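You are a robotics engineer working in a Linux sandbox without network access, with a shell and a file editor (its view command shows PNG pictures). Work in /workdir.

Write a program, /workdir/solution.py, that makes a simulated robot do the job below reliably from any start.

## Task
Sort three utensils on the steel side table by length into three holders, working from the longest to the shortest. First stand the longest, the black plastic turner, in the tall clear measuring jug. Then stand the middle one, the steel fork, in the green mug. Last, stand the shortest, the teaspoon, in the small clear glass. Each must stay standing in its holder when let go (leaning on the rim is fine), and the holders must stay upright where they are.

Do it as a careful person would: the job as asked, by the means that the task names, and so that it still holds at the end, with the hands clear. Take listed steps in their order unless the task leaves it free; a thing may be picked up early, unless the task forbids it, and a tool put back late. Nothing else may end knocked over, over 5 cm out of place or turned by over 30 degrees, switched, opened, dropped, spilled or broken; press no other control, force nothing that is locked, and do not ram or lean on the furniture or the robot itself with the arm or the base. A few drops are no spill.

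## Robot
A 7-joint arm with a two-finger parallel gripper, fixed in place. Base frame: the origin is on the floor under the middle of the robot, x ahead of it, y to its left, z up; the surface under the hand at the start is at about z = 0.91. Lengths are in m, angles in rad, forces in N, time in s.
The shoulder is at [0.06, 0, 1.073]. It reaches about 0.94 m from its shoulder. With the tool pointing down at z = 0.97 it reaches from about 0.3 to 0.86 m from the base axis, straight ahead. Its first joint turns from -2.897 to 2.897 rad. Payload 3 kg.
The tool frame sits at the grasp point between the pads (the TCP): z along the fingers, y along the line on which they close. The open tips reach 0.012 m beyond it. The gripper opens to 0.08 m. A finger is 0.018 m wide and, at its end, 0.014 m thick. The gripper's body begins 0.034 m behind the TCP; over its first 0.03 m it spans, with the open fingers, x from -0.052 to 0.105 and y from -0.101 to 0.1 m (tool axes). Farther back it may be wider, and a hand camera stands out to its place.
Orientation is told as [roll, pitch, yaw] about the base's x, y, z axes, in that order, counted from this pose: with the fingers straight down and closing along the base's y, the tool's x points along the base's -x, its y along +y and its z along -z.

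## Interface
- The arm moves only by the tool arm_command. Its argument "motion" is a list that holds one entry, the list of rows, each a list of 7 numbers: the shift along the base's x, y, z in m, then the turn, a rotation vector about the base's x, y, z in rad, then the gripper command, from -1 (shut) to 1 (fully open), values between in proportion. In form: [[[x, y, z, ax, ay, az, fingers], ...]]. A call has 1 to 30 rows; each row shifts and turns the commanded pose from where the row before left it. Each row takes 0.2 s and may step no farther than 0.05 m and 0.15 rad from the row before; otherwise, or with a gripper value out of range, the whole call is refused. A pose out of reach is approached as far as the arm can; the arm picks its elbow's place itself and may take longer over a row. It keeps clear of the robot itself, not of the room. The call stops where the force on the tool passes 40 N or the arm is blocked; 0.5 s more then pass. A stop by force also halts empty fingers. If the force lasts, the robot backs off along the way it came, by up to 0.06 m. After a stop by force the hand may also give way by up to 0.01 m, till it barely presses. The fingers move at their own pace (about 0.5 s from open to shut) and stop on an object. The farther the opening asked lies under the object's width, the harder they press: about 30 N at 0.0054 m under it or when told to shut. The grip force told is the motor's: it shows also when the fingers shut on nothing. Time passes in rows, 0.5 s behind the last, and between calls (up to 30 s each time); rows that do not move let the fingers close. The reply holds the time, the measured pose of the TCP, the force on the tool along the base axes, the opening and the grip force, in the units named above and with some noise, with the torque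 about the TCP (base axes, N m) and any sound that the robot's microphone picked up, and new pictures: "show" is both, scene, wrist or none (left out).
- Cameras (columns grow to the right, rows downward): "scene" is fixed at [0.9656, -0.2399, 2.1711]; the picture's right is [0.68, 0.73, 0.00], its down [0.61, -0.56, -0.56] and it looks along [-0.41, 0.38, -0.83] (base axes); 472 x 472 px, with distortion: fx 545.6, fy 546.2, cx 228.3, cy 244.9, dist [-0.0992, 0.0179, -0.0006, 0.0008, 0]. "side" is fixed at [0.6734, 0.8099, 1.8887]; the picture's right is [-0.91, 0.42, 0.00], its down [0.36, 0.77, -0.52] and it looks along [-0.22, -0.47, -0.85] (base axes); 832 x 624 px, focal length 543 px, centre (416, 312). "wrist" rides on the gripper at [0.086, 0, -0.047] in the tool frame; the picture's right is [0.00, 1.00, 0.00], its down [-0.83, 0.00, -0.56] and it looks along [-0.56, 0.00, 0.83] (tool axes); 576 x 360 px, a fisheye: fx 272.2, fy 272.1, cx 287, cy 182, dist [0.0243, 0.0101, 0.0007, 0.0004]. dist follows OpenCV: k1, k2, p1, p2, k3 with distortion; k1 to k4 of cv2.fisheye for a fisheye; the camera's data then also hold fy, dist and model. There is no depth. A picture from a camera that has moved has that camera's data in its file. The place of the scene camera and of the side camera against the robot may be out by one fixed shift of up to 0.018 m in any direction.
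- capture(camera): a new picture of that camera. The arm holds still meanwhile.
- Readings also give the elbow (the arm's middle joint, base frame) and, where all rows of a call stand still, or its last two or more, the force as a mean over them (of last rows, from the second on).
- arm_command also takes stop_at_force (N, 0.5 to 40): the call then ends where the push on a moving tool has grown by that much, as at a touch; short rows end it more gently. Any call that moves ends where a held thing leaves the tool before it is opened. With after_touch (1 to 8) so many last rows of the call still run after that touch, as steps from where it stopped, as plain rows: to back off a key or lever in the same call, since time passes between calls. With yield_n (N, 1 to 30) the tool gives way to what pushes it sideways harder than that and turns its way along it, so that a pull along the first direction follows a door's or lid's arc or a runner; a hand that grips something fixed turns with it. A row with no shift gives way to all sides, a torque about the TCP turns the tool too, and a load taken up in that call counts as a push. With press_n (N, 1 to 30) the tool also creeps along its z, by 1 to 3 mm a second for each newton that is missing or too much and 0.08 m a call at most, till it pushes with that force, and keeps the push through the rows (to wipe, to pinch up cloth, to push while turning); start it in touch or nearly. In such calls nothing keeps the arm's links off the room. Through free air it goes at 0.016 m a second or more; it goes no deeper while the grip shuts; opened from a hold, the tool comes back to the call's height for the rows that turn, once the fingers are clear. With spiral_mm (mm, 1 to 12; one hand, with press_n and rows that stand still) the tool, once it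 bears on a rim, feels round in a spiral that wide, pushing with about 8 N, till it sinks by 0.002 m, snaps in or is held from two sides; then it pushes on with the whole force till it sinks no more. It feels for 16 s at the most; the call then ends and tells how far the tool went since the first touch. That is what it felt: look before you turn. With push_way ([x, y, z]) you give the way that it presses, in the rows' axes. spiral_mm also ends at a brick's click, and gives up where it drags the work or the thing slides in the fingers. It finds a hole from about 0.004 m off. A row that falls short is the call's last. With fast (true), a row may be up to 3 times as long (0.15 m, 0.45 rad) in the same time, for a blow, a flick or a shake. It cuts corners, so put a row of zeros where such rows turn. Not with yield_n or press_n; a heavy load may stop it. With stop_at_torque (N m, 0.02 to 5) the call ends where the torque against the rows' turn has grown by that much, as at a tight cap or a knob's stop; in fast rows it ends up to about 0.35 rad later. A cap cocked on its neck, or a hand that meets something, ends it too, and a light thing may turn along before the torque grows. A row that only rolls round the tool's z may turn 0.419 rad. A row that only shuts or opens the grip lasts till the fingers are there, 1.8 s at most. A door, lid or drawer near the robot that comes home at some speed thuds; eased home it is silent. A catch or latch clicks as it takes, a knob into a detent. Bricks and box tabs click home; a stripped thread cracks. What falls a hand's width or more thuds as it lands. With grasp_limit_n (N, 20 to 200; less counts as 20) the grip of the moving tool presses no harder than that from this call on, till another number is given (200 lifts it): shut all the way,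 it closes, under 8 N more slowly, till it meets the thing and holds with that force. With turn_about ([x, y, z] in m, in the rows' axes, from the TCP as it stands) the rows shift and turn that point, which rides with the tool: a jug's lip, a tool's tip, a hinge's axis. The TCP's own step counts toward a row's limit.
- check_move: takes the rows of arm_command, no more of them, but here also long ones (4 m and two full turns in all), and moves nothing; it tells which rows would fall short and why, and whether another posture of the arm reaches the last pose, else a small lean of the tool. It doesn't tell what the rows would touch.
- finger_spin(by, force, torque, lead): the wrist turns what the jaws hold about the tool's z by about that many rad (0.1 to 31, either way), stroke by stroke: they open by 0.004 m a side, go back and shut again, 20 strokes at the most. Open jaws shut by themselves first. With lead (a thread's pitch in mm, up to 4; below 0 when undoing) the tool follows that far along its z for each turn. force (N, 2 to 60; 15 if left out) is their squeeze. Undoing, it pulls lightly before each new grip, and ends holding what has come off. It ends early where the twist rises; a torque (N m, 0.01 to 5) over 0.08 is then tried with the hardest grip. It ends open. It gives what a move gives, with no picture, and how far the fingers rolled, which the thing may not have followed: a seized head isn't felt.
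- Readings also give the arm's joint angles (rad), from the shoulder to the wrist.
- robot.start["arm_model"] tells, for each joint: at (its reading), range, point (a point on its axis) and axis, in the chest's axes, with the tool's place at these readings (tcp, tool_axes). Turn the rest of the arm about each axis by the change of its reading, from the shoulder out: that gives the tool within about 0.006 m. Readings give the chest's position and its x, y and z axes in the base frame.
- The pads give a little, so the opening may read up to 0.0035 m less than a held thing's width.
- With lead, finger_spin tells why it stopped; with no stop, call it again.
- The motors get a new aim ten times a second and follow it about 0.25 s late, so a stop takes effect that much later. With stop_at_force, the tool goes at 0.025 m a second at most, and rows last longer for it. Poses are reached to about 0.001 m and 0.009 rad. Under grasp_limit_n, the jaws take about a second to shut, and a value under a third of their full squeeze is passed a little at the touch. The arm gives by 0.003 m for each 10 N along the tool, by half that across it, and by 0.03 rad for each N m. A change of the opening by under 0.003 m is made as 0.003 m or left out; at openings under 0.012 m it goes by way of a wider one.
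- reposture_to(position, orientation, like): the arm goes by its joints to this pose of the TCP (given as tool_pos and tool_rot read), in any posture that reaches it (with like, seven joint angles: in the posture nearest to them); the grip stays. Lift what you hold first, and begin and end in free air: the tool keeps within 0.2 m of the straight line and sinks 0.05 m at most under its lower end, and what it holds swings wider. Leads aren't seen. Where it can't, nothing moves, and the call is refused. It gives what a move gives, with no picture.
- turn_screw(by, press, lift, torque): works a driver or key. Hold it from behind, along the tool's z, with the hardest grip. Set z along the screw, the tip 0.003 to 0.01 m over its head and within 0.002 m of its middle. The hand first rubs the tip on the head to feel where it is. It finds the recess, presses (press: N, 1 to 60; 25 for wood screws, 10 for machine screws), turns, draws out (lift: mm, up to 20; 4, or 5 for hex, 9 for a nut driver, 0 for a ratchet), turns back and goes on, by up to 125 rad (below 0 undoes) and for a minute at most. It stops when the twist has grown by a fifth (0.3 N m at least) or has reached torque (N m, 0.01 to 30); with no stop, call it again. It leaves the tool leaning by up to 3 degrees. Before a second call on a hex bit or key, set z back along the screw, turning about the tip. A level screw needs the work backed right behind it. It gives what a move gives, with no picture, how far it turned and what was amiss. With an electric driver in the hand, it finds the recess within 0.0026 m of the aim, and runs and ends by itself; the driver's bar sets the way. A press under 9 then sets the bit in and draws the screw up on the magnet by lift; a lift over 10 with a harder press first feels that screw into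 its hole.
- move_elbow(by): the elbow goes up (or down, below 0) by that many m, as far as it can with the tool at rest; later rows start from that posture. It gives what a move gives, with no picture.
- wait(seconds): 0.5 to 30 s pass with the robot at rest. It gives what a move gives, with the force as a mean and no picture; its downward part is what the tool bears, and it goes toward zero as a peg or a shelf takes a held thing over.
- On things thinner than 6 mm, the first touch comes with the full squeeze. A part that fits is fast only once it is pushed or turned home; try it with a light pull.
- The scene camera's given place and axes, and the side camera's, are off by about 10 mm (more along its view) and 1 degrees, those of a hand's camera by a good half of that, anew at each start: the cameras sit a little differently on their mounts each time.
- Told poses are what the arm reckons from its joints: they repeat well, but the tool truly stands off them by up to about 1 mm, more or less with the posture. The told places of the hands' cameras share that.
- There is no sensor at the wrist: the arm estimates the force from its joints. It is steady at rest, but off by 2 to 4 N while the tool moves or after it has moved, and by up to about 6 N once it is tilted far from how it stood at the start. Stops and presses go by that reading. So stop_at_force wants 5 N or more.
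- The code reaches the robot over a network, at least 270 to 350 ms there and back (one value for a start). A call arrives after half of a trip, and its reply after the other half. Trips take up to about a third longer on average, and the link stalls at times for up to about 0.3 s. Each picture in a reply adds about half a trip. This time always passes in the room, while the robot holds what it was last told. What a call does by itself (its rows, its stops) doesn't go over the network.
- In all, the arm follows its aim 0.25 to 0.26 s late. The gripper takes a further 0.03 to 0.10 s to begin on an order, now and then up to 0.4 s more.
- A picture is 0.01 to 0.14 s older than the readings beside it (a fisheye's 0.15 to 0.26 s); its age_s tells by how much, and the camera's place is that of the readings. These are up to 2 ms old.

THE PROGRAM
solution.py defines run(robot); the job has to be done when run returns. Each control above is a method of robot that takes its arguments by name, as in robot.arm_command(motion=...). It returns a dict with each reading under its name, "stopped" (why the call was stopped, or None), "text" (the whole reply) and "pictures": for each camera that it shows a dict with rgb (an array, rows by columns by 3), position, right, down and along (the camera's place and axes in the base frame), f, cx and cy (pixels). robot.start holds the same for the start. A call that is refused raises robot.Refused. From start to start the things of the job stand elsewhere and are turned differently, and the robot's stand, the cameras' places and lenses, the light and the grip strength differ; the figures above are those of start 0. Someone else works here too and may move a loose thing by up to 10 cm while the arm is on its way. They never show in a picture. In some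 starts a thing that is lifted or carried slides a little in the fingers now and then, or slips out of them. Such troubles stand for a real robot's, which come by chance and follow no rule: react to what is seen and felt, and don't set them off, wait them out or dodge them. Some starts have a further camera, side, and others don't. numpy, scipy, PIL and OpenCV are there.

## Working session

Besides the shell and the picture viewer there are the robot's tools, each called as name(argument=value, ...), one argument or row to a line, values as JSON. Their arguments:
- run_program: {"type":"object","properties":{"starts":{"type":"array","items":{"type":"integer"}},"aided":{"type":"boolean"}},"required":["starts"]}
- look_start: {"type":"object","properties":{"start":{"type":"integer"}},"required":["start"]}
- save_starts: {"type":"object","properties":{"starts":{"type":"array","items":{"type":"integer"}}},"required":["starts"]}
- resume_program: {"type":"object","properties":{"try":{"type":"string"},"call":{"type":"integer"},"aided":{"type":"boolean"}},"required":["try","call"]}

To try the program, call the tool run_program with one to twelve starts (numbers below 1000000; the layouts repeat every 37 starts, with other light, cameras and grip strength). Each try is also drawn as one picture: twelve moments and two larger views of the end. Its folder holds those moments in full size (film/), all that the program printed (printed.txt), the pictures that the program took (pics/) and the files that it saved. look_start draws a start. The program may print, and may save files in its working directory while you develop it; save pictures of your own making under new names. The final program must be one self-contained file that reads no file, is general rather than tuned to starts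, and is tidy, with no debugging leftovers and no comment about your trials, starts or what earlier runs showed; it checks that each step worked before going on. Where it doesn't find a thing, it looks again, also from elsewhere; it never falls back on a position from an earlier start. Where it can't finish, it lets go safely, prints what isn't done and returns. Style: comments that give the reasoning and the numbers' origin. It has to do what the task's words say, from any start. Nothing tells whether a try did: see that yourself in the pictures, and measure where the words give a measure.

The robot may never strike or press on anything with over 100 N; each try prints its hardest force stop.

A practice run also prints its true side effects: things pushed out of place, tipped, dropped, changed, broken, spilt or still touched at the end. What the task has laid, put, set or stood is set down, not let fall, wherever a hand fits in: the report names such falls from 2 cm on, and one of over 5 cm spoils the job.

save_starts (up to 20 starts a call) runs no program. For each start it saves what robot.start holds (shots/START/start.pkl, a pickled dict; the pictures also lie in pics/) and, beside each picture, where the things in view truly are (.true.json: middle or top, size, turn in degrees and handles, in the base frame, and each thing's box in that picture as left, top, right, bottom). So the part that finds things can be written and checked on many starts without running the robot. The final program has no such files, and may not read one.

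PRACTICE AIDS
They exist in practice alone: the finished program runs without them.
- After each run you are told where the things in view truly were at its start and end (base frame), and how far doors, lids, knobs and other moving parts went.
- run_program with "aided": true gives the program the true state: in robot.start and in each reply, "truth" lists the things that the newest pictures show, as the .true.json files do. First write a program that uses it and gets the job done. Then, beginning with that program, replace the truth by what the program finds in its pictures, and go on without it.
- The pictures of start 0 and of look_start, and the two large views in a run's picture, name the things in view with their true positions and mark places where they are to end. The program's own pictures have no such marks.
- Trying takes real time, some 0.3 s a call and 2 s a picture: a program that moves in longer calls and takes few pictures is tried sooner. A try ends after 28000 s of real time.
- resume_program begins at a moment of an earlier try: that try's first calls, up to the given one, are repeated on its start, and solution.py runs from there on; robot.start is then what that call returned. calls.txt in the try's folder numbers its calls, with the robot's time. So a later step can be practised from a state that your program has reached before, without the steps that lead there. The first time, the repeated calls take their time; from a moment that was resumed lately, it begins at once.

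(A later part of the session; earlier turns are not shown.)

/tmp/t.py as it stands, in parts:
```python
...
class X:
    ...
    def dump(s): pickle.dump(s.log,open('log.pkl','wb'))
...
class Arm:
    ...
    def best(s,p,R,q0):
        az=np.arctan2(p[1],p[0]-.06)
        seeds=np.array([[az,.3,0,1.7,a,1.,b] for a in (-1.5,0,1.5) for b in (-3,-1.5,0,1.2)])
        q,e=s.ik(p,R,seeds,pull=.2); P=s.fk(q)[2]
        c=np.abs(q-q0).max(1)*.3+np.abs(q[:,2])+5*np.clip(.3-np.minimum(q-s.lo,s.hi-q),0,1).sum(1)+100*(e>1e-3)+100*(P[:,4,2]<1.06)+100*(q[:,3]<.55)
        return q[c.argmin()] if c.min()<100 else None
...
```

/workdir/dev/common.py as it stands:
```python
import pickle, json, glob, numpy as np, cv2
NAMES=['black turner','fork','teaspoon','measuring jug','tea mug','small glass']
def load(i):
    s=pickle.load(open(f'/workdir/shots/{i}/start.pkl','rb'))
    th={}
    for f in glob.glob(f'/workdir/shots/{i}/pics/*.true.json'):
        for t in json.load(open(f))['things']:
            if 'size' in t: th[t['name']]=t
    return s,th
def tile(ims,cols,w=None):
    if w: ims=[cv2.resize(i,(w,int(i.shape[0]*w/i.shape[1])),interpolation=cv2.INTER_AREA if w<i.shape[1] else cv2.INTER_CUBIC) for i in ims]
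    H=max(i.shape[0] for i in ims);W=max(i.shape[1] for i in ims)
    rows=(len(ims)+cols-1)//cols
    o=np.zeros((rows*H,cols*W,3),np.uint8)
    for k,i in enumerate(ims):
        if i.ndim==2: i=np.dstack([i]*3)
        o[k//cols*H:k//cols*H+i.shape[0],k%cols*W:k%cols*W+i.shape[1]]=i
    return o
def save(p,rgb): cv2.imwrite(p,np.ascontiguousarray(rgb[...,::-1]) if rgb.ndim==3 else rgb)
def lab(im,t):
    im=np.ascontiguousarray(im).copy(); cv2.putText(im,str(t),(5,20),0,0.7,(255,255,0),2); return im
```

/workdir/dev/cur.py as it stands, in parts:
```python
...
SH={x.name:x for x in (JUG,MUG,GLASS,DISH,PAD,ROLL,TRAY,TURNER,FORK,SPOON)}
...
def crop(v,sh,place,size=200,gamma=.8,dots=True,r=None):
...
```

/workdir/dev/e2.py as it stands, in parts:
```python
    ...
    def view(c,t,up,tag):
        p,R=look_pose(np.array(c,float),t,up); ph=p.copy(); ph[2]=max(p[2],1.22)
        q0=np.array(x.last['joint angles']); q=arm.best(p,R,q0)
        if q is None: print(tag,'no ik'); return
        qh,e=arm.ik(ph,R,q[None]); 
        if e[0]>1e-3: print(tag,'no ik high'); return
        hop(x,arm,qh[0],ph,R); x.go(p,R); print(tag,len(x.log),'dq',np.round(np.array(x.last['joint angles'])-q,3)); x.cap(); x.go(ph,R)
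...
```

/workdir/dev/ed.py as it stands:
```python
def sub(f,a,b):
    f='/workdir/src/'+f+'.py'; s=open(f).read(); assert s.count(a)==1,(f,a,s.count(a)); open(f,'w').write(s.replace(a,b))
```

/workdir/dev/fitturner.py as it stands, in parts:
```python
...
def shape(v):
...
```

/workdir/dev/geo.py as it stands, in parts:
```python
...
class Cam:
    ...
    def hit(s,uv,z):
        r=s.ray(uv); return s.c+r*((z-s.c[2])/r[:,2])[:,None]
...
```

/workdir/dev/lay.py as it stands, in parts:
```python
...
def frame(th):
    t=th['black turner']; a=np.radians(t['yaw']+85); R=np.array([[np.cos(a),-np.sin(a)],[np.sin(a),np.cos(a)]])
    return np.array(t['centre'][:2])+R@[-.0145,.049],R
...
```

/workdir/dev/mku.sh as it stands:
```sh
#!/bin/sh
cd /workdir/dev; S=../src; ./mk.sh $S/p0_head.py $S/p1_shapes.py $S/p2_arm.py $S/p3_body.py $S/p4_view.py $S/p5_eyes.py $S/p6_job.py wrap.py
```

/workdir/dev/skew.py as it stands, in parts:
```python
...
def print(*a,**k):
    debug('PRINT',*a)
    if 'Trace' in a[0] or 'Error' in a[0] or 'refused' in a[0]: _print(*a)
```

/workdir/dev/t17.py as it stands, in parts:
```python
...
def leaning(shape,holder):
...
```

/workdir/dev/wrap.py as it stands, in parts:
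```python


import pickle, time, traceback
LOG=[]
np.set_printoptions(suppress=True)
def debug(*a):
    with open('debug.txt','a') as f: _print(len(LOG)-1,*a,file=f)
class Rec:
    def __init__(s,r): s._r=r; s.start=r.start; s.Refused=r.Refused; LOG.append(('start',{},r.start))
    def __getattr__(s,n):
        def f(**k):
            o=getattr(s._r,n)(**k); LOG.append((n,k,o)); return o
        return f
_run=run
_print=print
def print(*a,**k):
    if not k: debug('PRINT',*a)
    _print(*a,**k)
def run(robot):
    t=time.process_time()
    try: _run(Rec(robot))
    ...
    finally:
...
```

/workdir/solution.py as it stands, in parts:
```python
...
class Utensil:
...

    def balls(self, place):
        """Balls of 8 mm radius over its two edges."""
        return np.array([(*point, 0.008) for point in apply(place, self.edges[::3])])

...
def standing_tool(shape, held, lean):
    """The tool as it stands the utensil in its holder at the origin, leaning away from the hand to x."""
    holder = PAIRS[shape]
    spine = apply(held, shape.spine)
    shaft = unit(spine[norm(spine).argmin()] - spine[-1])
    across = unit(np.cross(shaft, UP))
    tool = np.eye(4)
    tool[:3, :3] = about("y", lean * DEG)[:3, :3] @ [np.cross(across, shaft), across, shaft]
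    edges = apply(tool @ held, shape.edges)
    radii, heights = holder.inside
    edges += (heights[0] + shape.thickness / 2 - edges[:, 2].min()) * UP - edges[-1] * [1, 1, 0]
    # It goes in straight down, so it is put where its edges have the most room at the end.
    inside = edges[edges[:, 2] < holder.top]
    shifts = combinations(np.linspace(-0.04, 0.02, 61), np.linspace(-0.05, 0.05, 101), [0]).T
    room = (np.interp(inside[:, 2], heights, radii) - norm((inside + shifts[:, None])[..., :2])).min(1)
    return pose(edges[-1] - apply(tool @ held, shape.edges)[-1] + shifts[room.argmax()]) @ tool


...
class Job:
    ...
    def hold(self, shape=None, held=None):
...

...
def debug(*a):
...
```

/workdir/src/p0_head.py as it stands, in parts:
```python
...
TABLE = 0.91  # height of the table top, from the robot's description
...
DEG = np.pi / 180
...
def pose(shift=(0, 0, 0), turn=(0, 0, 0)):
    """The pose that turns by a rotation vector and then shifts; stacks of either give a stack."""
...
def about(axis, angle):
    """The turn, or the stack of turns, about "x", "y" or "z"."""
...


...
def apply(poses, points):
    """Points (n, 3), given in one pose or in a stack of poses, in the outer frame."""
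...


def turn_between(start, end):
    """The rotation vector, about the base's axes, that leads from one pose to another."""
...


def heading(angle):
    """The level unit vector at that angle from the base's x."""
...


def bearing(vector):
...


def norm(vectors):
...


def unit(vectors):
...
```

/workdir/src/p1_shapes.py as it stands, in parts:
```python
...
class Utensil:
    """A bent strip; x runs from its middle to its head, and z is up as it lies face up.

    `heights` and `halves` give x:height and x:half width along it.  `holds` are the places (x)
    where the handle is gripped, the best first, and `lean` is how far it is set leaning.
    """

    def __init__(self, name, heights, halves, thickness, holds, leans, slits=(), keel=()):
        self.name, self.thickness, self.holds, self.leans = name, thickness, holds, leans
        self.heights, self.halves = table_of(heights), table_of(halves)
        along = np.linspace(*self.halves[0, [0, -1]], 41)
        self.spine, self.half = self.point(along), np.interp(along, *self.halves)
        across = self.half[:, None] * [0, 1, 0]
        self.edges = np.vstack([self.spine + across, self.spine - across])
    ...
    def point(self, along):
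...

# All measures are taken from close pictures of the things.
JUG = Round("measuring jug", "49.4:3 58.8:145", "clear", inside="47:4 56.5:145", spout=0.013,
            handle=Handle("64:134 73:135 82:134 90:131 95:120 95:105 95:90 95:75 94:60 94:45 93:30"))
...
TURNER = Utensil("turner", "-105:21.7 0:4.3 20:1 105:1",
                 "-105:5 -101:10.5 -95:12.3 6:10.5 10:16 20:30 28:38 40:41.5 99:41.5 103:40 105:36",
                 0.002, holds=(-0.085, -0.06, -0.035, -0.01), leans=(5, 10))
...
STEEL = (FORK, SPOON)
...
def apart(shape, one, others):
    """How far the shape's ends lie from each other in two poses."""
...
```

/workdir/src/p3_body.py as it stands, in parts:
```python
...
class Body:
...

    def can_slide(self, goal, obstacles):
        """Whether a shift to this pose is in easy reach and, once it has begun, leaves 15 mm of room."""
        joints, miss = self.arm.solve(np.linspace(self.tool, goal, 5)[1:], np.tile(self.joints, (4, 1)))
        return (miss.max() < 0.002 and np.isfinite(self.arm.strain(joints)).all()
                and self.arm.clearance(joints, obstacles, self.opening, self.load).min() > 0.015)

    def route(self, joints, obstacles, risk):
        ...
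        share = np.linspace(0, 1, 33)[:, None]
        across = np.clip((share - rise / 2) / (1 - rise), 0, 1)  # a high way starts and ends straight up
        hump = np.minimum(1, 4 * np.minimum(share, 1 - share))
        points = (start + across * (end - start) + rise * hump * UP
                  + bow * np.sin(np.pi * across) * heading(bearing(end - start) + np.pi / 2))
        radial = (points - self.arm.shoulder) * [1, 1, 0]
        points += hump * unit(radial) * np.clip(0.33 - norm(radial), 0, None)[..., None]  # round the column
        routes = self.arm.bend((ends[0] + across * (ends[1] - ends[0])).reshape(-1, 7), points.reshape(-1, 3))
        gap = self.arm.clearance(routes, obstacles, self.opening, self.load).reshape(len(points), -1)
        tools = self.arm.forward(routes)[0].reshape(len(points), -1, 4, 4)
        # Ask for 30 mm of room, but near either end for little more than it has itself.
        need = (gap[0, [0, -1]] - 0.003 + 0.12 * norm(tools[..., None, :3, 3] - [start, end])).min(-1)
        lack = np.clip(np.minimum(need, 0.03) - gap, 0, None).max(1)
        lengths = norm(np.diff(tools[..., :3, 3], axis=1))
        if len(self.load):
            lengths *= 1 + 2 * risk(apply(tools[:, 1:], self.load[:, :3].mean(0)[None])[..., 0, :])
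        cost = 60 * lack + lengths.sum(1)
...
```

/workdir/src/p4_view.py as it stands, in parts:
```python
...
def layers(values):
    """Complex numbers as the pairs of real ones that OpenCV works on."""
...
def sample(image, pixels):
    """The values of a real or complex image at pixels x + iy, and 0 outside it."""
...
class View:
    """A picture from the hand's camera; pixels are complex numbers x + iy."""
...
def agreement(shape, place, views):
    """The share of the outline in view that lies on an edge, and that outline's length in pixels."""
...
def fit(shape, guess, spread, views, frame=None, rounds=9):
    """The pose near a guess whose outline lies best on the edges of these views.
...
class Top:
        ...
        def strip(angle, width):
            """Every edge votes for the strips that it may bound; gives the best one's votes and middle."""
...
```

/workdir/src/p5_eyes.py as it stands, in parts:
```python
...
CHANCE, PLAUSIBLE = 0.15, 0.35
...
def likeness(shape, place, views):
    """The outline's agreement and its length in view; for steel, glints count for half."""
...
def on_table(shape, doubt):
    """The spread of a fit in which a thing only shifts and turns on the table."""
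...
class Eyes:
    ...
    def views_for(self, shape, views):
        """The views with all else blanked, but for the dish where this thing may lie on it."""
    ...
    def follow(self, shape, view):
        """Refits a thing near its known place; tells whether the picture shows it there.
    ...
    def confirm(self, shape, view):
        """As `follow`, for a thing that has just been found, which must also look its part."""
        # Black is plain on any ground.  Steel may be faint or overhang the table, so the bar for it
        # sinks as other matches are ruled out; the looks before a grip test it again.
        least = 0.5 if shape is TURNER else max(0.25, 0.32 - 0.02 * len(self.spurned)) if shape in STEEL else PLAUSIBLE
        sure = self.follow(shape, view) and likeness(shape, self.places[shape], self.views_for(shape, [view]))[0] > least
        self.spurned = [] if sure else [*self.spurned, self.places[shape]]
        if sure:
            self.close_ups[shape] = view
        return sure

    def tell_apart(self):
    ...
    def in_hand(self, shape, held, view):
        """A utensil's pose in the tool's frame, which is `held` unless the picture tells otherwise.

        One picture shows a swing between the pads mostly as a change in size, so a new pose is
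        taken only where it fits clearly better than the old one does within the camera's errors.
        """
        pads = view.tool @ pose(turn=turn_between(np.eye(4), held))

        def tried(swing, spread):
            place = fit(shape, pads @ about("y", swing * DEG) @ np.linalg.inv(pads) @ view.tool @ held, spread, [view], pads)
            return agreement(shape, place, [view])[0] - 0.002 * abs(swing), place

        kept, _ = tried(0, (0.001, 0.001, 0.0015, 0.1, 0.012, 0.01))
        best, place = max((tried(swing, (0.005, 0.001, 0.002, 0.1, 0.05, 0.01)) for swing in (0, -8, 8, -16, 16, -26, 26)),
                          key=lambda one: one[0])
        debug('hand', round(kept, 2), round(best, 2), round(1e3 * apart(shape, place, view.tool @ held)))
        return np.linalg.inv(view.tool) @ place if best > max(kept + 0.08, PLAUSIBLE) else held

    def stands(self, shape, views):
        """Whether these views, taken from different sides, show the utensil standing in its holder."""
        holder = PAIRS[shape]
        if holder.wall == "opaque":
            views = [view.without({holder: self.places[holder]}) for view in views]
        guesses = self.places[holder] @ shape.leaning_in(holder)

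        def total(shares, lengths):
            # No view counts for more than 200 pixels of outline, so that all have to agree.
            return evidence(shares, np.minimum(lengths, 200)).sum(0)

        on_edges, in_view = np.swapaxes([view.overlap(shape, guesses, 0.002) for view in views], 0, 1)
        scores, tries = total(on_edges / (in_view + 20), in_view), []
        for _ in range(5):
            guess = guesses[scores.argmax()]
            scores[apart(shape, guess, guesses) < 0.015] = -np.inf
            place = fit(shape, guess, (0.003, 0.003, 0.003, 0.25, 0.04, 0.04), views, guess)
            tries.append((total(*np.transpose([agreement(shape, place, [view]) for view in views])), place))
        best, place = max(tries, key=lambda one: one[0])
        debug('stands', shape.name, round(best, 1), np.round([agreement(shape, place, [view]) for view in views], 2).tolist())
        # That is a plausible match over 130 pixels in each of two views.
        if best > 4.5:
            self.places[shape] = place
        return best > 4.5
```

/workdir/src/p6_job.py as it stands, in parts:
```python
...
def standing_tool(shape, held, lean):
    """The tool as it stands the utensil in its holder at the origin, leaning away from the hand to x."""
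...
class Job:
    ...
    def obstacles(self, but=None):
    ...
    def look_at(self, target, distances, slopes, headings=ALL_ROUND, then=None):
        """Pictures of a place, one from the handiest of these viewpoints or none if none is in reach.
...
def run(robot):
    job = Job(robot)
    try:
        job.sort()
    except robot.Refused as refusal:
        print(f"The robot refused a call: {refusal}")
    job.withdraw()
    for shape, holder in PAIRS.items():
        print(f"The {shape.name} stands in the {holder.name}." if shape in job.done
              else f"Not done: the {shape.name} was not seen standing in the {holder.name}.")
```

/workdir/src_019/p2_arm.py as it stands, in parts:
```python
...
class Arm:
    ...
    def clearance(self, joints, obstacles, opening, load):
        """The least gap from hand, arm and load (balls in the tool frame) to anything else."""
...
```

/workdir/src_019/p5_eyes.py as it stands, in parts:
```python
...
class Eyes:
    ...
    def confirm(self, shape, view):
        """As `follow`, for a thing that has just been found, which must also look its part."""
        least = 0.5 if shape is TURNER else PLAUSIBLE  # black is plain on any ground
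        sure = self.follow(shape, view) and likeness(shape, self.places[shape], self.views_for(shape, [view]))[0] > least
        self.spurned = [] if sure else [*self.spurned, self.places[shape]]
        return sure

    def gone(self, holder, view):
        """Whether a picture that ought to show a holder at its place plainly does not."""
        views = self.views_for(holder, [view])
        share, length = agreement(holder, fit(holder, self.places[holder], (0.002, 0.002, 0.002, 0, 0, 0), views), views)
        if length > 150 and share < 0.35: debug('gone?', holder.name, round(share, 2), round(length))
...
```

```bash
cd /workdir/dev; export OMP_NUM_THREADS=1; cat > t49.py <<'E'
from cur import *
def new(shape,held,view,roll,lam,aty):
    spine=apply(held,shape.spine)
    pads=view.tool@pose(spine[norm(spine).argmin()]*aty,turn_between(np.eye(4),held))
    def tried(swing,spread):
        place=fit(shape,pads@about('y',swing*DEG)@np.linalg.inv(pads)@view.tool@held,spread,[view],pads)
        return agreement(shape,place,[view])[0],np.linalg.inv(view.tool)@place
    kept=tried(0,(0.001,0.001,0.0015,roll,0.012,0.01))
    alls=[tried(s,(0.005,0.001,0.002,roll,0.05,0.01))+(s,) for s in (0,-8,8,-16,16,-26,26)]
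    return kept,alls
res=[]
for k,f in enumerate(sorted(glob.glob('hand/*.pkl'))):
    if k%2!=int(sys.argv[1]): continue
    for d in pickle.load(open(f,'rb')):
        sh=SH[d['shape']]
        if sh is TURNER or d['width']<.004: continue
        t0=d['t0']
        if t0['tilt']>40: continue
        P=[pose((*t0['centre'][:2],0))@about('z',(t0['yaw']+a)*DEG)@sh.rests[0] for a in (0,180)]
        P=min(P,key=lambda p:(np.linalg.inv(p)@d['T0'])[0,3])
        held=np.linalg.inv(d['T0'])@P; way=held[:3,0]; held=pose(turn=np.cross(way,unit(way*[1,0,1])))@held
        spine=apply(held,sh.spine); held=pose(spine[norm(spine).argmin()]*[0,-1,0])@held
        v=View(d['pic'],d['tool'],d['width'],d['corr']); d=dict(d); del d['pic']
        d['held']=held; d['A']=new(sh,held,v,.1,0,0); d['B']=new(sh,held,v,.25,0,1)
        res.append(d)
pickle.dump(res,open(f'hres{sys.argv[1]}.pkl','wb')); print(len(res))
E
(timeout 570 python t49.py 0 > o0.txt 2>&1 &  timeout 570 python t49.py 1 > o1.txt 2>&1; wait); cat o0.txt o1.txt
cat > t50.py <<'E'
from cur import *
R=pickle.load(open('hres0.pkl','rb'))+pickle.load(open('hres1.pkl','rb'))
for key in 'AB':
  for lam,thr in ((.002,.08),(.004,.08),(.002,.05),(.004,.05),(.006,.04),(.004,.11)):
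    false=[];hit=[]
    for d in R:
        sh=SH[d['shape']]; kept,alls=d[key]; best=max(alls,key=lambda o:o[0]-lam*abs(o[2])); held=d['held']
        est=best[1] if best[0]-lam*abs(best[2])>max(kept[0]+thr,.35) else held
        ch=d['c']-d['c0']; mid=np.array([[0,0,.009]])
        if norm(ch)<.0025: false.append(1e3*apart(sh,held,est))
        elif norm(ch)>.0035: hit.append(1e3*norm((apply(est,mid)-apply(held,mid))[0]-ch))
    false=np.array(false); print(key,lam,thr,len(false),'false>6,10,15:',(false>6).sum(),(false>10).sum(),(false>15).sum(),'changed err',np.round(np.mean(hit),1),np.round(hit).astype(int).tolist())
E
python t50.py
```

```text
135
131
A 0.002 0.08 225 false>6,10,15: 10 3 1 changed err 3.3 [3, 3, 2, 3, 3, 4, 5, 5, 3, 2, 5, 5, 3, 4, 4, 1, 1, 3]
A 0.004 0.08 225 false>6,10,15: 6 1 0 changed err 3.4 [3, 3, 3, 3, 3, 4, 5, 5, 3, 2, 5, 5, 3, 4, 4, 2, 2, 3]
A 0.002 0.05 225 false>6,10,15: 19 6 4 changed err 3.0 [3, 3, 2, 3, 3, 1, 5, 5, 3, 2, 5, 2, 3, 4, 4, 1, 1, 3]
A 0.004 0.05 225 false>6,10,15: 15 4 2 changed err 3.1 [3, 3, 3, 3, 3, 1, 5, 5, 3, 2, 5, 2, 3, 4, 4, 2, 2, 3]
A 0.006 0.04 225 false>6,10,15: 16 4 2 changed err 3.1 [3, 3, 3, 3, 3, 1, 5, 5, 3, 2, 5, 2, 3, 4, 4, 2, 2, 3]
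A 0.004 0.11 225 false>6,10,15: 4 0 0 changed err 3.7 [6, 3, 3, 3, 3, 4, 5, 5, 3, 2, 5, 5, 3, 4, 4, 2, 4, 3]
B 0.002 0.08 225 false>6,10,15: 13 3 1 changed err 3.2 [3, 4, 3, 3, 3, 1, 5, 5, 2, 2, 5, 5, 4, 4, 4, 1, 1, 3]
B 0.004 0.08 225 false>6,10,15: 10 2 0 changed err 3.2 [3, 3, 3, 3, 3, 1, 5, 5, 2, 2, 5, 5, 4, 4, 4, 1, 3, 3]
B 0.002 0.05 225 false>6,10,15: 16 3 1 changed err 3.1 [3, 4, 3, 3, 3, 1, 5, 5, 2, 2, 5, 2, 4, 4, 4, 1, 1, 3]
B 0.004 0.05 225 false>6,10,15: 14 2 0 changed err 3.1 [3, 3, 3, 3, 3, 1, 5, 5, 2, 2, 5, 2, 4, 4, 4, 1, 3, 3]
B 0.006 0.04 225 false>6,10,15: 16 2 0 changed err 3.1 [3, 3, 3, 3, 3, 1, 5, 5, 2, 2, 5, 2, 4, 4, 4, 1, 3, 3]
B 0.004 0.11 225 false>6,10,15: 6 1 0 changed err 3.6 [6, 3, 3, 3, 3, 4, 5, 5, 2, 2, 5, 5, 4, 4, 4, 1, 3, 3]
```

```bash
cd /workdir/dev; export OMP_NUM_THREADS=1; cat > t51.py <<'E'
from cur import *
R=pickle.load(open('hres0.pkl','rb'))+pickle.load(open('hres1.pkl','rb')); ims=[]
for d in R:
    sh=SH[d['shape']]; o=list(map(float,d['old']))
    if o[2]>14 and o[1]>o[0]+.08:
        print(d['run'],d['i'],d['shape'],d['old'],'roll',d['t0']['tilt'],np.round((d['c']-d['c0'])*1e3))
        for key in 'AB':
            kept,alls=d[key]; print('   ',key,round(kept[0],2),[(round(a,2).item(),round(1e3*apart(sh,p,d['held']))) for a,p,s in alls])
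        e=[x for x in pickle.load(open(f"hand/{d['run']}.pkl",'rb')) if x['i']==d['i']][0]; v=View(e['pic'],e['tool'],e['width'],e['corr'])
        kept,alls=d['A']; best=max(alls,key=lambda o:o[0])
        ims+=[lab(crop(v,sh,v.tool@p,260),n) for p,n in ((d['held'],d['run'][4:]),(kept[1],'kept'),(best[1],'best'))]
save('a.png',tile(ims,6,260))
E
python t51.py
```

```text
020_start112 186 teaspoon ['0.42', '0.53', '25'] roll 18 [ 1. -1. -0.]
    A 0.46 [(0.47, 12), (0.44, 7), (0.55, 26), (0.31, 25), (0.55, 26), (0.26, 42), (0.51, 32)]
    B 0.44 [(0.54, 11), (0.4, 5), (0.57, 11), (0.3, 22), (0.51, 26), (0.31, 39), (0.51, 31)]
020_start129 155 teaspoon ['0.43', '0.52', '21'] roll 13 [-1.  0. -0.]
    A 0.45 [(0.46, 6), (0.43, 5), (0.52, 22), (0.38, 20), (0.51, 23), (0.32, 31), (0.5, 29)]
    B 0.44 [(0.5, 8), (0.43, 4), (0.58, 6), (0.35, 24), (0.54, 23), (0.32, 31), (0.48, 34)]
021_start79 193 teaspoon ['0.41', '0.51', '25'] roll 11 [-0. -0. -0.]
    A 0.42 [(0.46, 8), (0.42, 10), (0.53, 13), (0.4, 16), (0.54, 25), (0.34, 46), (0.55, 26)]
    B 0.42 [(0.54, 9), (0.42, 11), (0.62, 5), (0.32, 24), (0.53, 22), (0.33, 39), (0.54, 26)]
021_start61 157 teaspoon ['0.36', '0.45', '23'] roll 15 [1. 1. 0.]
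    A 0.37 [(0.48, 7), (0.32, 7), (0.47, 23), (0.35, 11), (0.46, 29), (0.28, 43), (0.41, 35)]
    B 0.48 [(0.54, 5), (0.46, 7), (0.57, 5), (0.24, 26), (0.45, 29), (0.29, 43), (0.43, 33)]
```

View /workdir/dev/a.png

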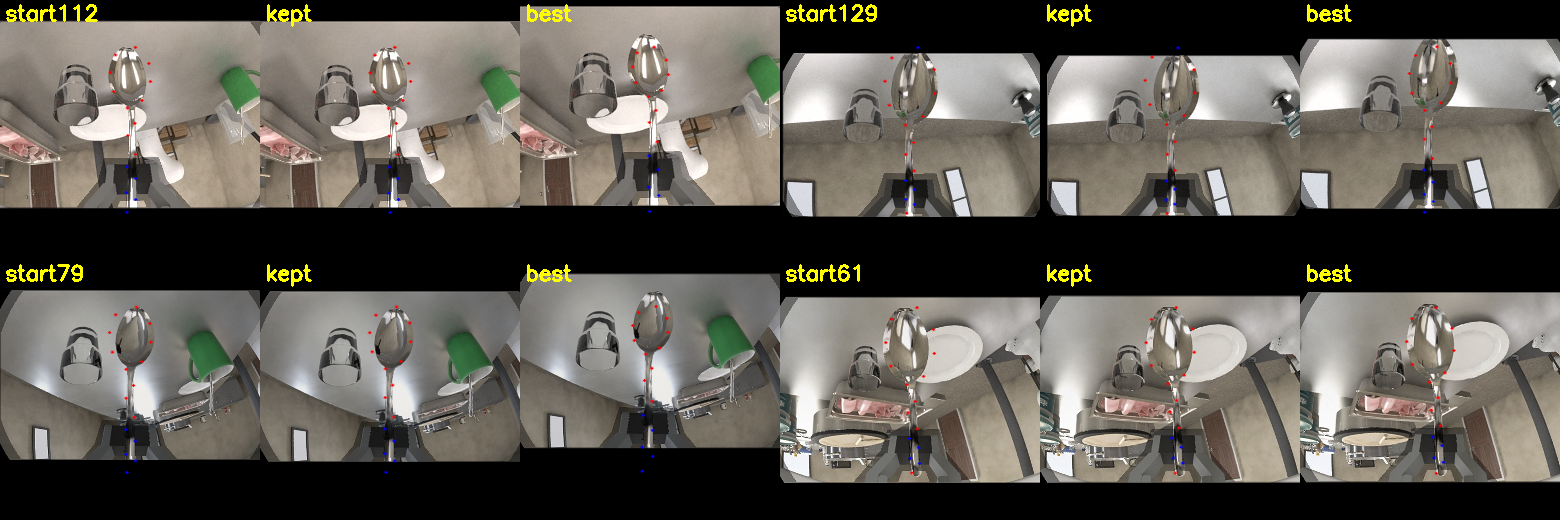

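```bash
cd /workdir/dev; export OMP_NUM_THREADS=1; cat > t50.py <<'E'
from cur import *
R=pickle.load(open('hres0.pkl','rb'))+pickle.load(open('hres1.pkl','rb'))
for key in 'B':
  for lam,thr in ((2,.08),(3,.05),(3,.03),(4,.03),(5,.03),(5,.01),(7,.01)):
    false=[];hit=[]
    for d in R:
        sh=SH[d['shape']]; kept,alls=d[key]; held=d['held']; sc=lambda o:o[0]-lam*apart(sh,o[1],held); best=max(alls,key=sc)
        est=best[1] if sc(best)>max(kept[0]+thr,.33) else held
        ch=d['c']-d['c0']; mid=np.array([[0,0,.009]])
        if norm(ch)<.0025: false.append(1e3*apart(sh,held,est))
        elif norm(ch)>.0035: hit.append(1e3*norm((apply(est,mid)-apply(held,mid))[0]-ch))
    false=np.array(false); print(key,lam,thr,len(false),'false>6,10,15:',(false>6).sum(),(false>10).sum(),(false>15).sum(),'changed err',np.round(np.mean(hit),1),np.round(hit).astype(int).tolist())
for d in R:
    if norm(d['c']-d['c0'])>.0035:
        sh=SH[d['shape']];kept,alls=d['B']; print(d['run'][4:],sh.name[0],np.round((d['c']-d['c0'])*1e3),round(kept[0],2),[(round(a,2).item(),round(1e3*apart(sh,p,d['held']))) for a,p,s in alls])
E
python t50.py
```

```text
B 2 0.08 225 false>6,10,15: 11 1 0 changed err 3.1 [3, 4, 2, 2, 3, 4, 5, 5, 2, 2, 5, 5, 2, 4, 4, 1, 1, 2]
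B 3 0.05 225 false>6,10,15: 15 1 0 changed err 2.9 [3, 4, 2, 2, 3, 1, 5, 5, 2, 2, 5, 5, 2, 4, 4, 1, 1, 2]
B 3 0.03 225 false>6,10,15: 18 1 0 changed err 2.9 [3, 4, 2, 2, 3, 1, 5, 5, 2, 2, 5, 5, 2, 4, 4, 1, 1, 2]
B 4 0.03 225 false>6,10,15: 16 1 0 changed err 3.0 [3, 4, 3, 2, 3, 1, 5, 5, 2, 2, 5, 5, 3, 4, 4, 1, 1, 2]
B 5 0.03 225 false>6,10,15: 15 1 0 changed err 3.1 [3, 4, 3, 3, 3, 1, 5, 5, 2, 2, 5, 5, 3, 4, 4, 1, 1, 2]
B 5 0.01 225 false>6,10,15: 17 1 0 changed err 3.1 [3, 4, 3, 3, 3, 1, 5, 5, 2, 2, 5, 5, 3, 4, 4, 1, 1, 2]
B 7 0.01 225 false>6,10,15: 16 1 0 changed err 3.1 [3, 4, 3, 3, 3, 1, 5, 5, 2, 2, 5, 5, 3, 4, 4, 1, 1, 2]
start33 t [-6. -0. -2.] 0.35 [(0.45, 10), (0.4, 7), (0.45, 10), (0.21, 27), (0.45, 13), (0.27, 46), (0.39, 39)]
start39 t [-5.  0. -1.] 0.31 [(0.61, 12), (0.64, 10), (0.6, 12), (0.34, 28), (0.57, 14), (0.32, 35), (0.47, 36)]
start39 t [-5. -0. -0.] 0.29 [(0.52, 10), (0.36, 9), (0.53, 13), (0.28, 22), (0.51, 13), (0.32, 38), (0.37, 26)]
start21 t [-4. -0.  2.] 0.41 [(0.54, 12), (0.48, 7), (0.52, 13), (0.29, 19), (0.54, 14), (0.26, 49), (0.37, 33)]
start21 t [-5.  0.  2.] 0.41 [(0.58, 13), (0.32, 8), (0.55, 14), (0.31, 18), (0.5, 27), (0.3, 52), (0.46, 30)]
start26 f [-3. -0.  4.] 0.45 [(0.54, 11), (0.45, 6), (0.51, 19), (0.28, 37), (0.45, 32), (0.35, 71), (0.39, 56)]
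start30 f [-5.  0.  2.] 0.59 [(0.59, 11), (0.59, 2), (0.59, 12), (0.48, 37), (0.57, 15), (0.43, 47), (0.44, 33)]
start30 f [-4.  1.  2.] 0.49 [(0.5, 5), (0.49, 3), (0.5, 13), (0.47, 18), (0.48, 24), (0.36, 47), (0.45, 33)]
start34 t [-4.  0. -3.] 0.36 [(0.51, 9), (0.47, 9), (0.51, 9), (0.34, 14), (0.41, 15), (0.27, 37), (0.42, 45)]
start34 t [-5.  0. -2.] 0.3 [(0.51, 10), (0.44, 9), (0.5, 10), (0.26, 30), (0.44, 19), (0.3, 45), (0.42, 39)]
start67 f [-4. -0.  3.] 0.59 [(0.59, 17), (0.54, 16), (0.58, 18), (0.46, 14), (0.53, 35), (0.4, 46), (0.5, 43)]
start67 f [-4. -0.  3.] 0.56 [(0.62, 18), (0.54, 4), (0.62, 19), (0.45, 15), (0.53, 36), (0.33, 53), (0.52, 37)]
start67 t [-4.  1. -1.] 0.33 [(0.45, 12), (0.44, 9), (0.45, 12), (0.23, 29), (0.45, 14), (0.26, 44), (0.36, 37)]
start52 f [-3.  0.  3.] 0.59 [(0.61, 12), (0.55, 5), (0.62, 13), (0.48, 19), (0.59, 19), (0.4, 57), (0.48, 41)]
start52 f [-3. -0.  3.] 0.55 [(0.57, 11), (0.49, 8), (0.58, 16), (0.5, 18), (0.53, 19), (0.37, 45), (0.5, 36)]
start52 t [-5.  0. -2.] 0.35 [(0.52, 8), (0.4, 11), (0.52, 8), (0.38, 15), (0.5, 19), (0.32, 48), (0.43, 36)]
start52 t [-4.  1. -2.] 0.32 [(0.46, 8), (0.45, 8), (0.48, 9), (0.3, 26), (0.4, 24), (0.29, 45), (0.41, 38)]
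start65 t [-4. -0.  0.] 0.37 [(0.62, 12), (0.58, 9), (0.62, 12), (0.35, 16), (0.65, 12), (0.25, 41), (0.47, 35)]
```

```bash
cd /workdir/dev; export OMP_NUM_THREADS=1; python - <<'E'
f='/workdir/src/p5_eyes.py'; s=open(f).read()
a=s.index("        pads = view.tool @ pose(turn=turn_between"); b=s.index("    def stands(")
s=s[:a]+'''        before = view.tool @ held
        pads = before @ pose(shape.gripped(held))

        def tried(swing, spread):
            return fit(shape, pads @ about("y", swing * DEG) @ np.linalg.inv(pads) @ before, spread, [view], pads)

        def score(place):
            return agreement(shape, place, [view])[0] - 3 * apart(shape, place, before)

        # The rounded handle may also roll between the pads, by 15 degrees or so.
        kept = agreement(shape, tried(0, (0.001, 0.001, 0.0015, 0.25, 0.012, 0.01)), [view])[0]
        place = max((tried(swing, (0.005, 0.001, 0.002, 0.25, 0.05, 0.01)) for swing in (0, -8, 8, -16, 16, -26, 26)),
                    key=score)
        debug('hand', round(kept, 2), round(score(place), 2), round(1e3 * apart(shape, place, before)))
        return np.linalg.inv(view.tool) @ place if score(place) > max(kept + 0.05, 2 * CHANCE) else held

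'''+s[b:]
open(f,'w').write(s)
from ed import sub
sub('p1_shapes','''    def balls(self, place):''','''    def gripped(self, held):
        """The point of its middle line that is nearest to the TCP, given its pose in the tool's frame."""
        return self.spine[norm(apply(held, self.spine)).argmin()]

    def balls(self, place):''')
sub('p6_job','''    spine = apply(held, shape.spine)
    shaft = unit(spine[norm(spine).argmin()] - spine[-1])
''','''    shaft = held[:3, :3] @ unit(shape.gripped(held) - shape.tip)
''')
sub('p6_job','''        spine = apply(held, shape.spine)
        self.hold(shape, pose(spine[norm(spine).argmin()] * [0, -1, 0]) @ held)
''','''        self.hold(shape, pose(apply(held, shape.gripped(held)[None])[0] * [0, -1, 0]) @ held)
''')
E
./mku.sh; awk 'length>120 && !/debug\(/' /workdir/solution.py | cut -c1-170
```

```text
        return ([(*place[:2, 3], radius + 0.002, TABLE + height + 0.002) for radius, height in zip(self.radii, self.heights)]
        lines += [self.point(np.linspace(start, self.tip[0], 7)) + [0, sign * y, 0] for start, y in slits for sign in (-1, 1)]
            for part in (((-0.001, 0.015, 0.011), (-0.001, 0.017, -0.009)), ((0.006, 0.017, -0.007), (0.015, 0.035, -0.04))):
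            self.blurred[blur] = cv2.GaussianBlur(layers(self.field * self.free), (0, 0), blur).view(np.complex64)[..., 0]
        return pixels, along_x, along_y, sample(self.free, pixels) * np.minimum(np.minimum(abs(along_x), abs(along_y)), 5)
        votes, middles = np.array([(strip(angle, self.size[0]), strip(angle + np.pi / 2, self.size[1])) for angle in angles]).T
            rival = fit(shape, pose(shift * heading(bearing(place[:3, 0]))) @ place, on_table(shape, 0.004), views, rounds=5)
        sure = self.follow(shape, view) and likeness(shape, self.places[shape], self.views_for(shape, [view]))[0] > least
        share, length = agreement(holder, fit(holder, self.places[holder], (0.002, 0.002, 0.002, 0, 0, 0), views), views)
        return [view for way in ways for view in self.look_at(foot + radius * heading(way), [0.5], [70, 78], [-15, 0, 15])]
            self.places[utensil] = pose((self.places[shape] - self.places[utensil])[:3, 3] * [1, 1, 0]) @ self.places[utensil]
        spots = pose(self.body.arm.shoulder * [1, 1, 0] + radius[:, None] * heading(angle)) @ about("z", angle + turn) @ rest
            moves = pose(self.places[holder][:3, 3] + rises) @ (about("z", sides) @ standing_tool(shape, held, lean))[:, None]
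        if self.body.arm.clearance(self.body.joints[None], self.obstacles(), self.body.opening, self.body.load)[0] < 0.04:
```

```bash
cd /workdir/dev; export OMP_NUM_THREADS=1; python - <<'E'
from ed import sub
sub('p1_shapes','''        return ([(*place[:2, 3], radius + 0.002, TABLE + height + 0.002) for radius, height in zip(self.radii, self.heights)]
                + [(x, y, 0.011, z + 0.006) for x, y, z in apply(place, np.reshape(lugs, (-1, 3)))])
''','''        body = [(*place[:2, 3], radius + 0.002, TABLE + top + 0.002) for radius, top in zip(self.radii, self.heights)]
        return body + [(x, y, 0.011, z + 0.006) for x, y, z in apply(place, np.reshape(lugs, (-1, 3)))]
''')
sub('p1_shapes','''        lines += [self.point(np.linspace(start, self.tip[0], 7)) + [0, sign * y, 0] for start, y in slits for sign in (-1, 1)]
''','''        lines += [self.point(np.linspace(start, self.tip[0], 7)) + [0, sign * y, 0]
                  for start, y in slits for sign in (-1, 1)]
''')
sub('p1_shapes','''    where the handle is gripped, the best first, and `lean` is how far it is set leaning.
''','''    where it is gripped, the best first, and `leans` the degrees at which it may be stood.
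    `slits` give the start and the y of the tines' edges; `keel` is the underside of a bowl.
''')
sub('p1_shapes','''# All measures are taken from close pictures of the things.
''','''# The things' own measures, read off close pictures to about a millimetre.
''')
sub('p4_view','''            for part in (((-0.001, 0.015, 0.011), (-0.001, 0.017, -0.009)), ((0.006, 0.017, -0.007), (0.015, 0.035, -0.04))):
''','''            for part in (((-0.001, 0.015, 0.011), (-0.001, 0.017, -0.009)),
                         ((0.006, 0.017, -0.007), (0.015, 0.035, -0.04))):
''')
sub('p4_view','''            self.blurred[blur] = cv2.GaussianBlur(layers(self.field * self.free), (0, 0), blur).view(np.complex64)[..., 0]
''','''            spread = cv2.GaussianBlur(layers(self.field * self.free), (0, 0), blur)
            self.blurred[blur] = spread.view(np.complex64)[..., 0]
''')
sub('p4_view','''        return pixels, along_x, along_y, sample(self.free, pixels) * np.minimum(np.minimum(abs(along_x), abs(along_y)), 5)
''','''        fineness = np.minimum(np.minimum(abs(along_x), abs(along_y)), 5)
        return pixels, along_x, along_y, sample(self.free, pixels) * fineness
''')
sub('p4_view','''        votes, middles = np.array([(strip(angle, self.size[0]), strip(angle + np.pi / 2, self.size[1])) for angle in angles]).T
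''','''        votes, middles = np.array([(strip(angle, self.size[0]), strip(angle + np.pi / 2, self.size[1]))
                                   for angle in angles]).T
''')
sub('p5_eyes','''            rival = fit(shape, pose(shift * heading(bearing(place[:3, 0]))) @ place, on_table(shape, 0.004), views, rounds=5)
''','''            pushed = pose(shift * heading(bearing(place[:3, 0]))) @ place
            rival = fit(shape, pushed, on_table(shape, 0.004), views, rounds=5)
''')
sub('p5_eyes','''        least = 0.5 if shape is TURNER else max(0.25, 0.32 - 0.02 * len(self.spurned)) if shape in STEEL else PLAUSIBLE
        sure = self.follow(shape, view) and likeness(shape, self.places[shape], self.views_for(shape, [view]))[0] > least
        self.spurned = [] if sure else [*self.spurned, self.places[shape]]
        if sure:
            self.close_ups[shape] = view
        return sure
''','''        least = 0.5 if shape is TURNER else PLAUSIBLE
        if shape in STEEL:
            least = max(0.25, 0.32 - 0.02 * len(self.spurned))
        if self.follow(shape, view) and likeness(shape, self.places[shape], self.views_for(shape, [view]))[0] > least:
            self.spurned, self.close_ups[shape] = [], view
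            return True
        self.spurned.append(self.places[shape])
        return False
''')
sub('p5_eyes','''        share, length = agreement(holder, fit(holder, self.places[holder], (0.002, 0.002, 0.002, 0, 0, 0), views), views)
''','''        place = fit(holder, self.places[holder], (0.002, 0.002, 0.002, 0, 0, 0), views)
        share, length = agreement(holder, place, views)
''')
sub('p6_job','''        return [view for way in ways for view in self.look_at(foot + radius * heading(way), [0.5], [70, 78], [-15, 0, 15])]
''','''        return [view for way in ways
                for view in self.look_at(foot + radius * heading(way), [0.5], [70, 78], [-15, 0, 15])]
''')
sub('p6_job','''            self.places[utensil] = pose((self.places[shape] - self.places[utensil])[:3, 3] * [1, 1, 0]) @ self.places[utensil]
''','''            shift = (self.places[shape] - self.places[utensil])[:3, 3] * [1, 1, 0]
            self.places[utensil] = pose(shift) @ self.places[utensil]
''')
sub('p6_job','''        spots = pose(self.body.arm.shoulder * [1, 1, 0] + radius[:, None] * heading(angle)) @ about("z", angle + turn) @ rest
''','''        middles = self.body.arm.shoulder * [1, 1, 0] + radius[:, None] * heading(angle)
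        spots = pose(middles) @ about("z", angle + turn) @ rest
        # The spot keeps 80 mm from the table's edge, against a slip, and a finger's room from other things.
''')
sub('p6_job','''            moves = pose(self.places[holder][:3, 3] + rises) @ (about("z", sides) @ standing_tool(shape, held, lean))[:, None]
''','''            tools = about("z", sides) @ standing_tool(shape, held, lean)
            moves = pose(self.places[holder][:3, 3] + rises) @ tools[:, None]
''')
sub('p6_job','''        if self.body.arm.clearance(self.body.joints[None], self.obstacles(), self.body.opening, self.body.load)[0] < 0.04:
''','''        if self.body.room(self.body.joints[None], self.obstacles())[0] < 0.04:
''')
sub('p3_body','''    def can_slide(self, goal, obstacles):''','''    def room(self, postures, obstacles):
        return self.arm.clearance(postures, obstacles, self.opening, self.load)

    def can_slide(self, goal, obstacles):''')
sub('p3_body','''                and self.arm.clearance(joints, obstacles, self.opening, self.load).min() > 0.015)''','''                and self.room(joints, obstacles).min() > 0.015)''')
sub('p3_body','''gap = self.arm.clearance(routes, obstacles, self.opening, self.load).reshape''','''gap = self.room(routes, obstacles).reshape''')
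sub('p6_job','''    except robot.Refused as refusal:
        print(f"The robot refused a call: {refusal}")
''','''    except Exception as error:  # whatever went wrong, the hand must still let go and get clear
        print(f"Stopped by {error!r}")
''')
E
cat > final.sh <<'E'
#!/bin/sh
cd /workdir/src; cat p0_head.py p1_shapes.py p2_arm.py p3_body.py p4_view.py p5_eyes.py p6_job.py | grep -v -e 'debug(' -e "self.rgb = " > /workdir/solution.py
E
chmod +x final.sh; ./final.sh; python -m py_compile /workdir/solution.py; awk 'length>120' /workdir/solution.py; wc /workdir/solution.py; python - <<'E'
import ast,re,collections
s=open('/workdir/solution.py').read(); t=ast.parse(s)
names=collections.Counter(re.findall(r'[A-Za-z_]\w*',re.sub(r'#.*','',s)))
print([n for n,c in names.items() if c==1 and any(isinstance(x,(ast.FunctionDef,ast.ClassDef)) and x.name==n or isinstance(x,ast.Name) and x.id==n and isinstance(x.ctx,ast.Store) or isinstance(x,ast.Attribute) and x.attr==n and isinstance(x.ctx,ast.Store) or isinstance(x,ast.alias) and x.name==n or isinstance(x,ast.arg) and x.arg==n for x in ast.walk(t))])
for f in ast.walk(t):
    if isinstance(f,ast.FunctionDef):
        st={x.id for x in ast.walk(f) if isinstance(x,ast.Name) and isinstance(x.ctx,ast.Store)}|{a.arg for a in f.args.args}
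        ld={x.id for x in ast.walk(f) if isinstance(x,ast.Name) and isinstance(x.ctx,ast.Load)}
        u=st-ld-{'_','self'}
        if u: print(f.name,u)
E
grep -n '#\|"""' /workdir/solution.py | sed -n '/knowing where/,$p' | cut -c1-150 | head -120
```

```text
 1653 11095 88118 /workdir/solution.py
['numpy']
outline {'eye'}
outline {'eye'}
941:# ---------------------------------------------------------------- knowing where things are
943:# An outline on its thing agrees by 0.45 (steel, clear plastic) to 0.85 (black on white); fitted
944:# to a bare top or to a speckled floor it agrees by about 0.15.
949:    """An agreement's excess over chance, which is the surer the more pixels of outline it rests on."""
954:    """The outline's agreement and its length in view; for steel, glints count for half."""
963:    """The spread of a fit in which a thing only shifts and turns on the table."""
968:    """The corners of a square to search in; by default it holds any utensil that covers its middle."""
973:    """Takes pictures with the hand's camera and keeps the things' places."""
978:        self.spurned = []    # matches for the thing being sought that were not borne out
979:        self.close_ups = {}  # for each thing, the picture that last bore it out
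983:        self.reach = shoulder - (0.3, 1), shoulder + 1.05  # corners of all that the arm can touch in front
992:        """The views with all else blanked, but for the dish where this thing may lie on it."""
997:        # The table's bright edge and the clutter beyond it look much like steel.
1000:    # -------------------------------- the first map
1003:        """Finds the two plainest outlines in spite of the mount's error, and corrects that by them."""
1025:        """Turns a cup till its handle lies on edges."""
1031:    # -------------------------------- things on the table
1034:        """Ranks matches by their excess over chance, weighed by how much of them was in view.
1037:        """
1043:        """The best few places between two corners, roughly fitted, the best first."""
1049:        """Whether a utensil at that place lies over another thing, as seen from above."""
1054:        """The likeliest place between two corners, and how well it looks like the thing."""
1057:            # From above, face down looks much like face up, in which utensils settle far more often.
1062:                # It may be raised and tipped.  So free a pose always fits a little better, which is allowed for.
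1070:        """Refits a thing near its known place; tells whether the picture shows it there.
1073:        """
1079:        # Pushed along its length, a utensil still covers a part of its old outline.
1090:        """As `follow`, for a thing that has just been found, which must also look its part."""
1091:        # Black is plain on any ground.  Steel may be faint or overhang the table, so the bar for it
1092:        # sinks as other matches are ruled out; the looks before a grip test it again.
1103:        """Fork and teaspoon each fit a part of the other, so they are also tried the other way round."""
1116:        """Whether a picture that ought to show a holder at its place plainly does not."""
1120:        # The less of it is in view, the likelier it is that something merely hides that part.
1123:    # -------------------------------- utensils off the table
1126:        """A utensil's pose in the tool's frame, which is `held` unless the picture tells otherwise.
1130:        """
1140:        # The rounded handle may also roll between the pads, by 15 degrees or so.
1147:        """Whether these views, taken from different sides, show the utensil standing in its holder."""
1154:            # No view counts for more than 200 pixels of outline, so that all have to agree.
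1165:        # That is a plausible match over 130 pixels in each of two views.
1171:# ---------------------------------------------------------------- grips and stands
1173:DIRECT_TILTS = np.array([35, 27, 18, 9, 0])  # at 35 degrees the hand's body is still 13 mm over the table
1175:# Any grip will do to fetch a utensil, so the search widens till there is a good enough one:
1176:# tilts, rolls, skews, rises, how many grips are tried, and the cost that is good enough.
1177:FETCHES = (((0, 12, 24, 35), (0, 7), (0,), (0,), 60, 5.5),                         # in the open
1178:           ((0, 12, 24, 35), (0, 7, 14, 20), (0, 25), (0,), 300, 5.5),             # beside a thing, or far out
1179:           ((0, 12, 24, 35), (0, 10), (0,), (0.003, 0.006, 0.009), 120, np.inf),   # on top of a thing
1180:           ((35, 42), (0, 10), (0, 25, 45, 60), (0,), 120, np.inf))                # at the very end of the reach
1188:    """The more the hand leans as it grips, the higher it stays as it stands the utensil."""
1193:    """Tool poses on a lying utensil, the openings to come down with, and a cost for each.
1198:    """
1202:    # 7 mm to spare on each side; a wider opening would lift a rolled hand too far off the table.
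1205:    # The tips' lowest corner stops 0.7 mm over the table, which is the arm's own precision.
1207:    # The bite is the pad's area beyond the handle's line: from 40 mm2 on it holds well.
1215:    """Moves 80 mm off the table; drawn back along the fingers, they spare some reach."""
1221:    """The tool as it stands the utensil in its holder at the origin, leaning away from the hand to x."""
1230:    # It goes in straight down, so it is put where its edges have the most room at the end.
1238:    """The shift and the turn about the vertical that lead from one lying pose to the other."""
1243:# ---------------------------------------------------------------- the job
1253:        self.in_hand, self.held = None, None  # a utensil, and its pose in the tool's frame
1254:        self.lost, self.done = set(), set()   # things to be looked for; utensils seen standing
1255:        self.overview = []                    # the survey's pictures
1256:        self.misses = []                      # grips that came to nothing, in the utensil's frame
1260:            return [(0, 0, 2, TABLE + 0.27)]  # till the table is surveyed, keep over its tallest thing
1261:        # A holder that has left its place may be up to 0.1 m from it.
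1267:        """About 1 where a load that slips would land on another thing or near the table's edge."""
1282:        """Whether the held utensil has rolled, so that the fingers have it by its faces."""
1285:    # -------------------------------- looking
1288:        """A picture.  Every one is checked for a holder that has been moved, lest the arm run into it."""
1299:        """Pictures of a place, one from the handiest of these viewpoints or none if none is in reach.
1303:        """
1304:        # A held utensil hides the picture's middle, so the place is then put beside it.
1306:        # The camera looks along x with its picture upside down, and 10 degrees past the place,
1307:        # which centres that in the part of the picture that the fingers leave free.
1324:        """Pictures of all that lies in front of the robot, beginning at the end nearest to the hand."""
1331:        """Pictures of the holders and the dish from three more sides: they tell the mount's error from their places."""
1338:        """Maps the table.  A second sweep, farther out and between the first one's stops, follows at need."""
1361:        """Looks for a thing on the table, and takes a match only once a close look has borne it out.
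1365:        """
1376:            # Steel that is as grey as the table shows better from nearer by.
1379:                      or self.look_at(place[:3, 3], [0.25, 0.3], [30, 40]))  # for the far end of the reach
1380:            # The close look corrects a thing that was taken end for end, or face down.
1392:        """Looks at the utensil's holder from two sides, and from two more if they do not show it there."""
1405:        """Finds out where a thing has ended up: a utensil may be in its holder or on the table."""
1412:        # What stood in a holder that was moved has to be seen in it again.
1419:    # -------------------------------- picking up and laying down
1431:        """The best grip from which the utensil can be stood, or None."""
1445:            # Laying it aside counts as much as a grip with hardly any room.
1463:        # Look from 80 mm and again from 25 mm up, since the utensil may be moved as the hand comes.
1469:                return  # the plan's clearances no longer hold, so a new one is due
1479:        # The pads centre the handle between them and turn it their way.
1484:        # Should it slip, it lands up to 50 mm aside; so from near the table's edge it is lifted inland.
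1489:        """Lays the utensil on a free spot of the table where a direct grip reaches it."""
1496:        # The spot keeps 80 mm from the table's edge, against a slip, and a finger's room from other things.
1517:            self.lost.add(shape)  # it may tip over to either side
1524:        """Opens by 8 mm a side, which frees the handle and keeps the fingers off things nearby."""
1530:    # -------------------------------- standing
1533:        """The hand may come from any side; it starts with the head 20 mm over the rim."""
1548:        """Measures how the utensil now sits in the fingers, and tells how far it has slid."""
1556:        # From over the holder the camera does not see it, so it is checked on the way there.
1571:            # The last aim is 1 mm too deep; a harder push would swing the utensil in the fingers.
1578:                self.look([holder])  # from so close, it hides the others
1585:        # Up and back along the fingers is away from the handle, which leans the other way.
1588:    # -------------------------------- the steps in turn
1591:        """Does the next thing that is due for the longest utensil that does not stand yet."""
1608:        """After trouble: gets clear, and doubts the place of the thing that was next to be reached."""
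1619:        """Steps on till all three are seen standing, or till more tries seem useless."""
1621:        for _ in range(90):  # with every utensil laid aside once, the job is 19 steps; a mishap adds about 4
1632:        """Puts down what is still held, and lifts the hand clear of everything."""
1638:            # With no free spot, it is set down on whatever lies under it.
1648:    except Exception as error:  # whatever went wrong, the hand must still let go and get clear
```

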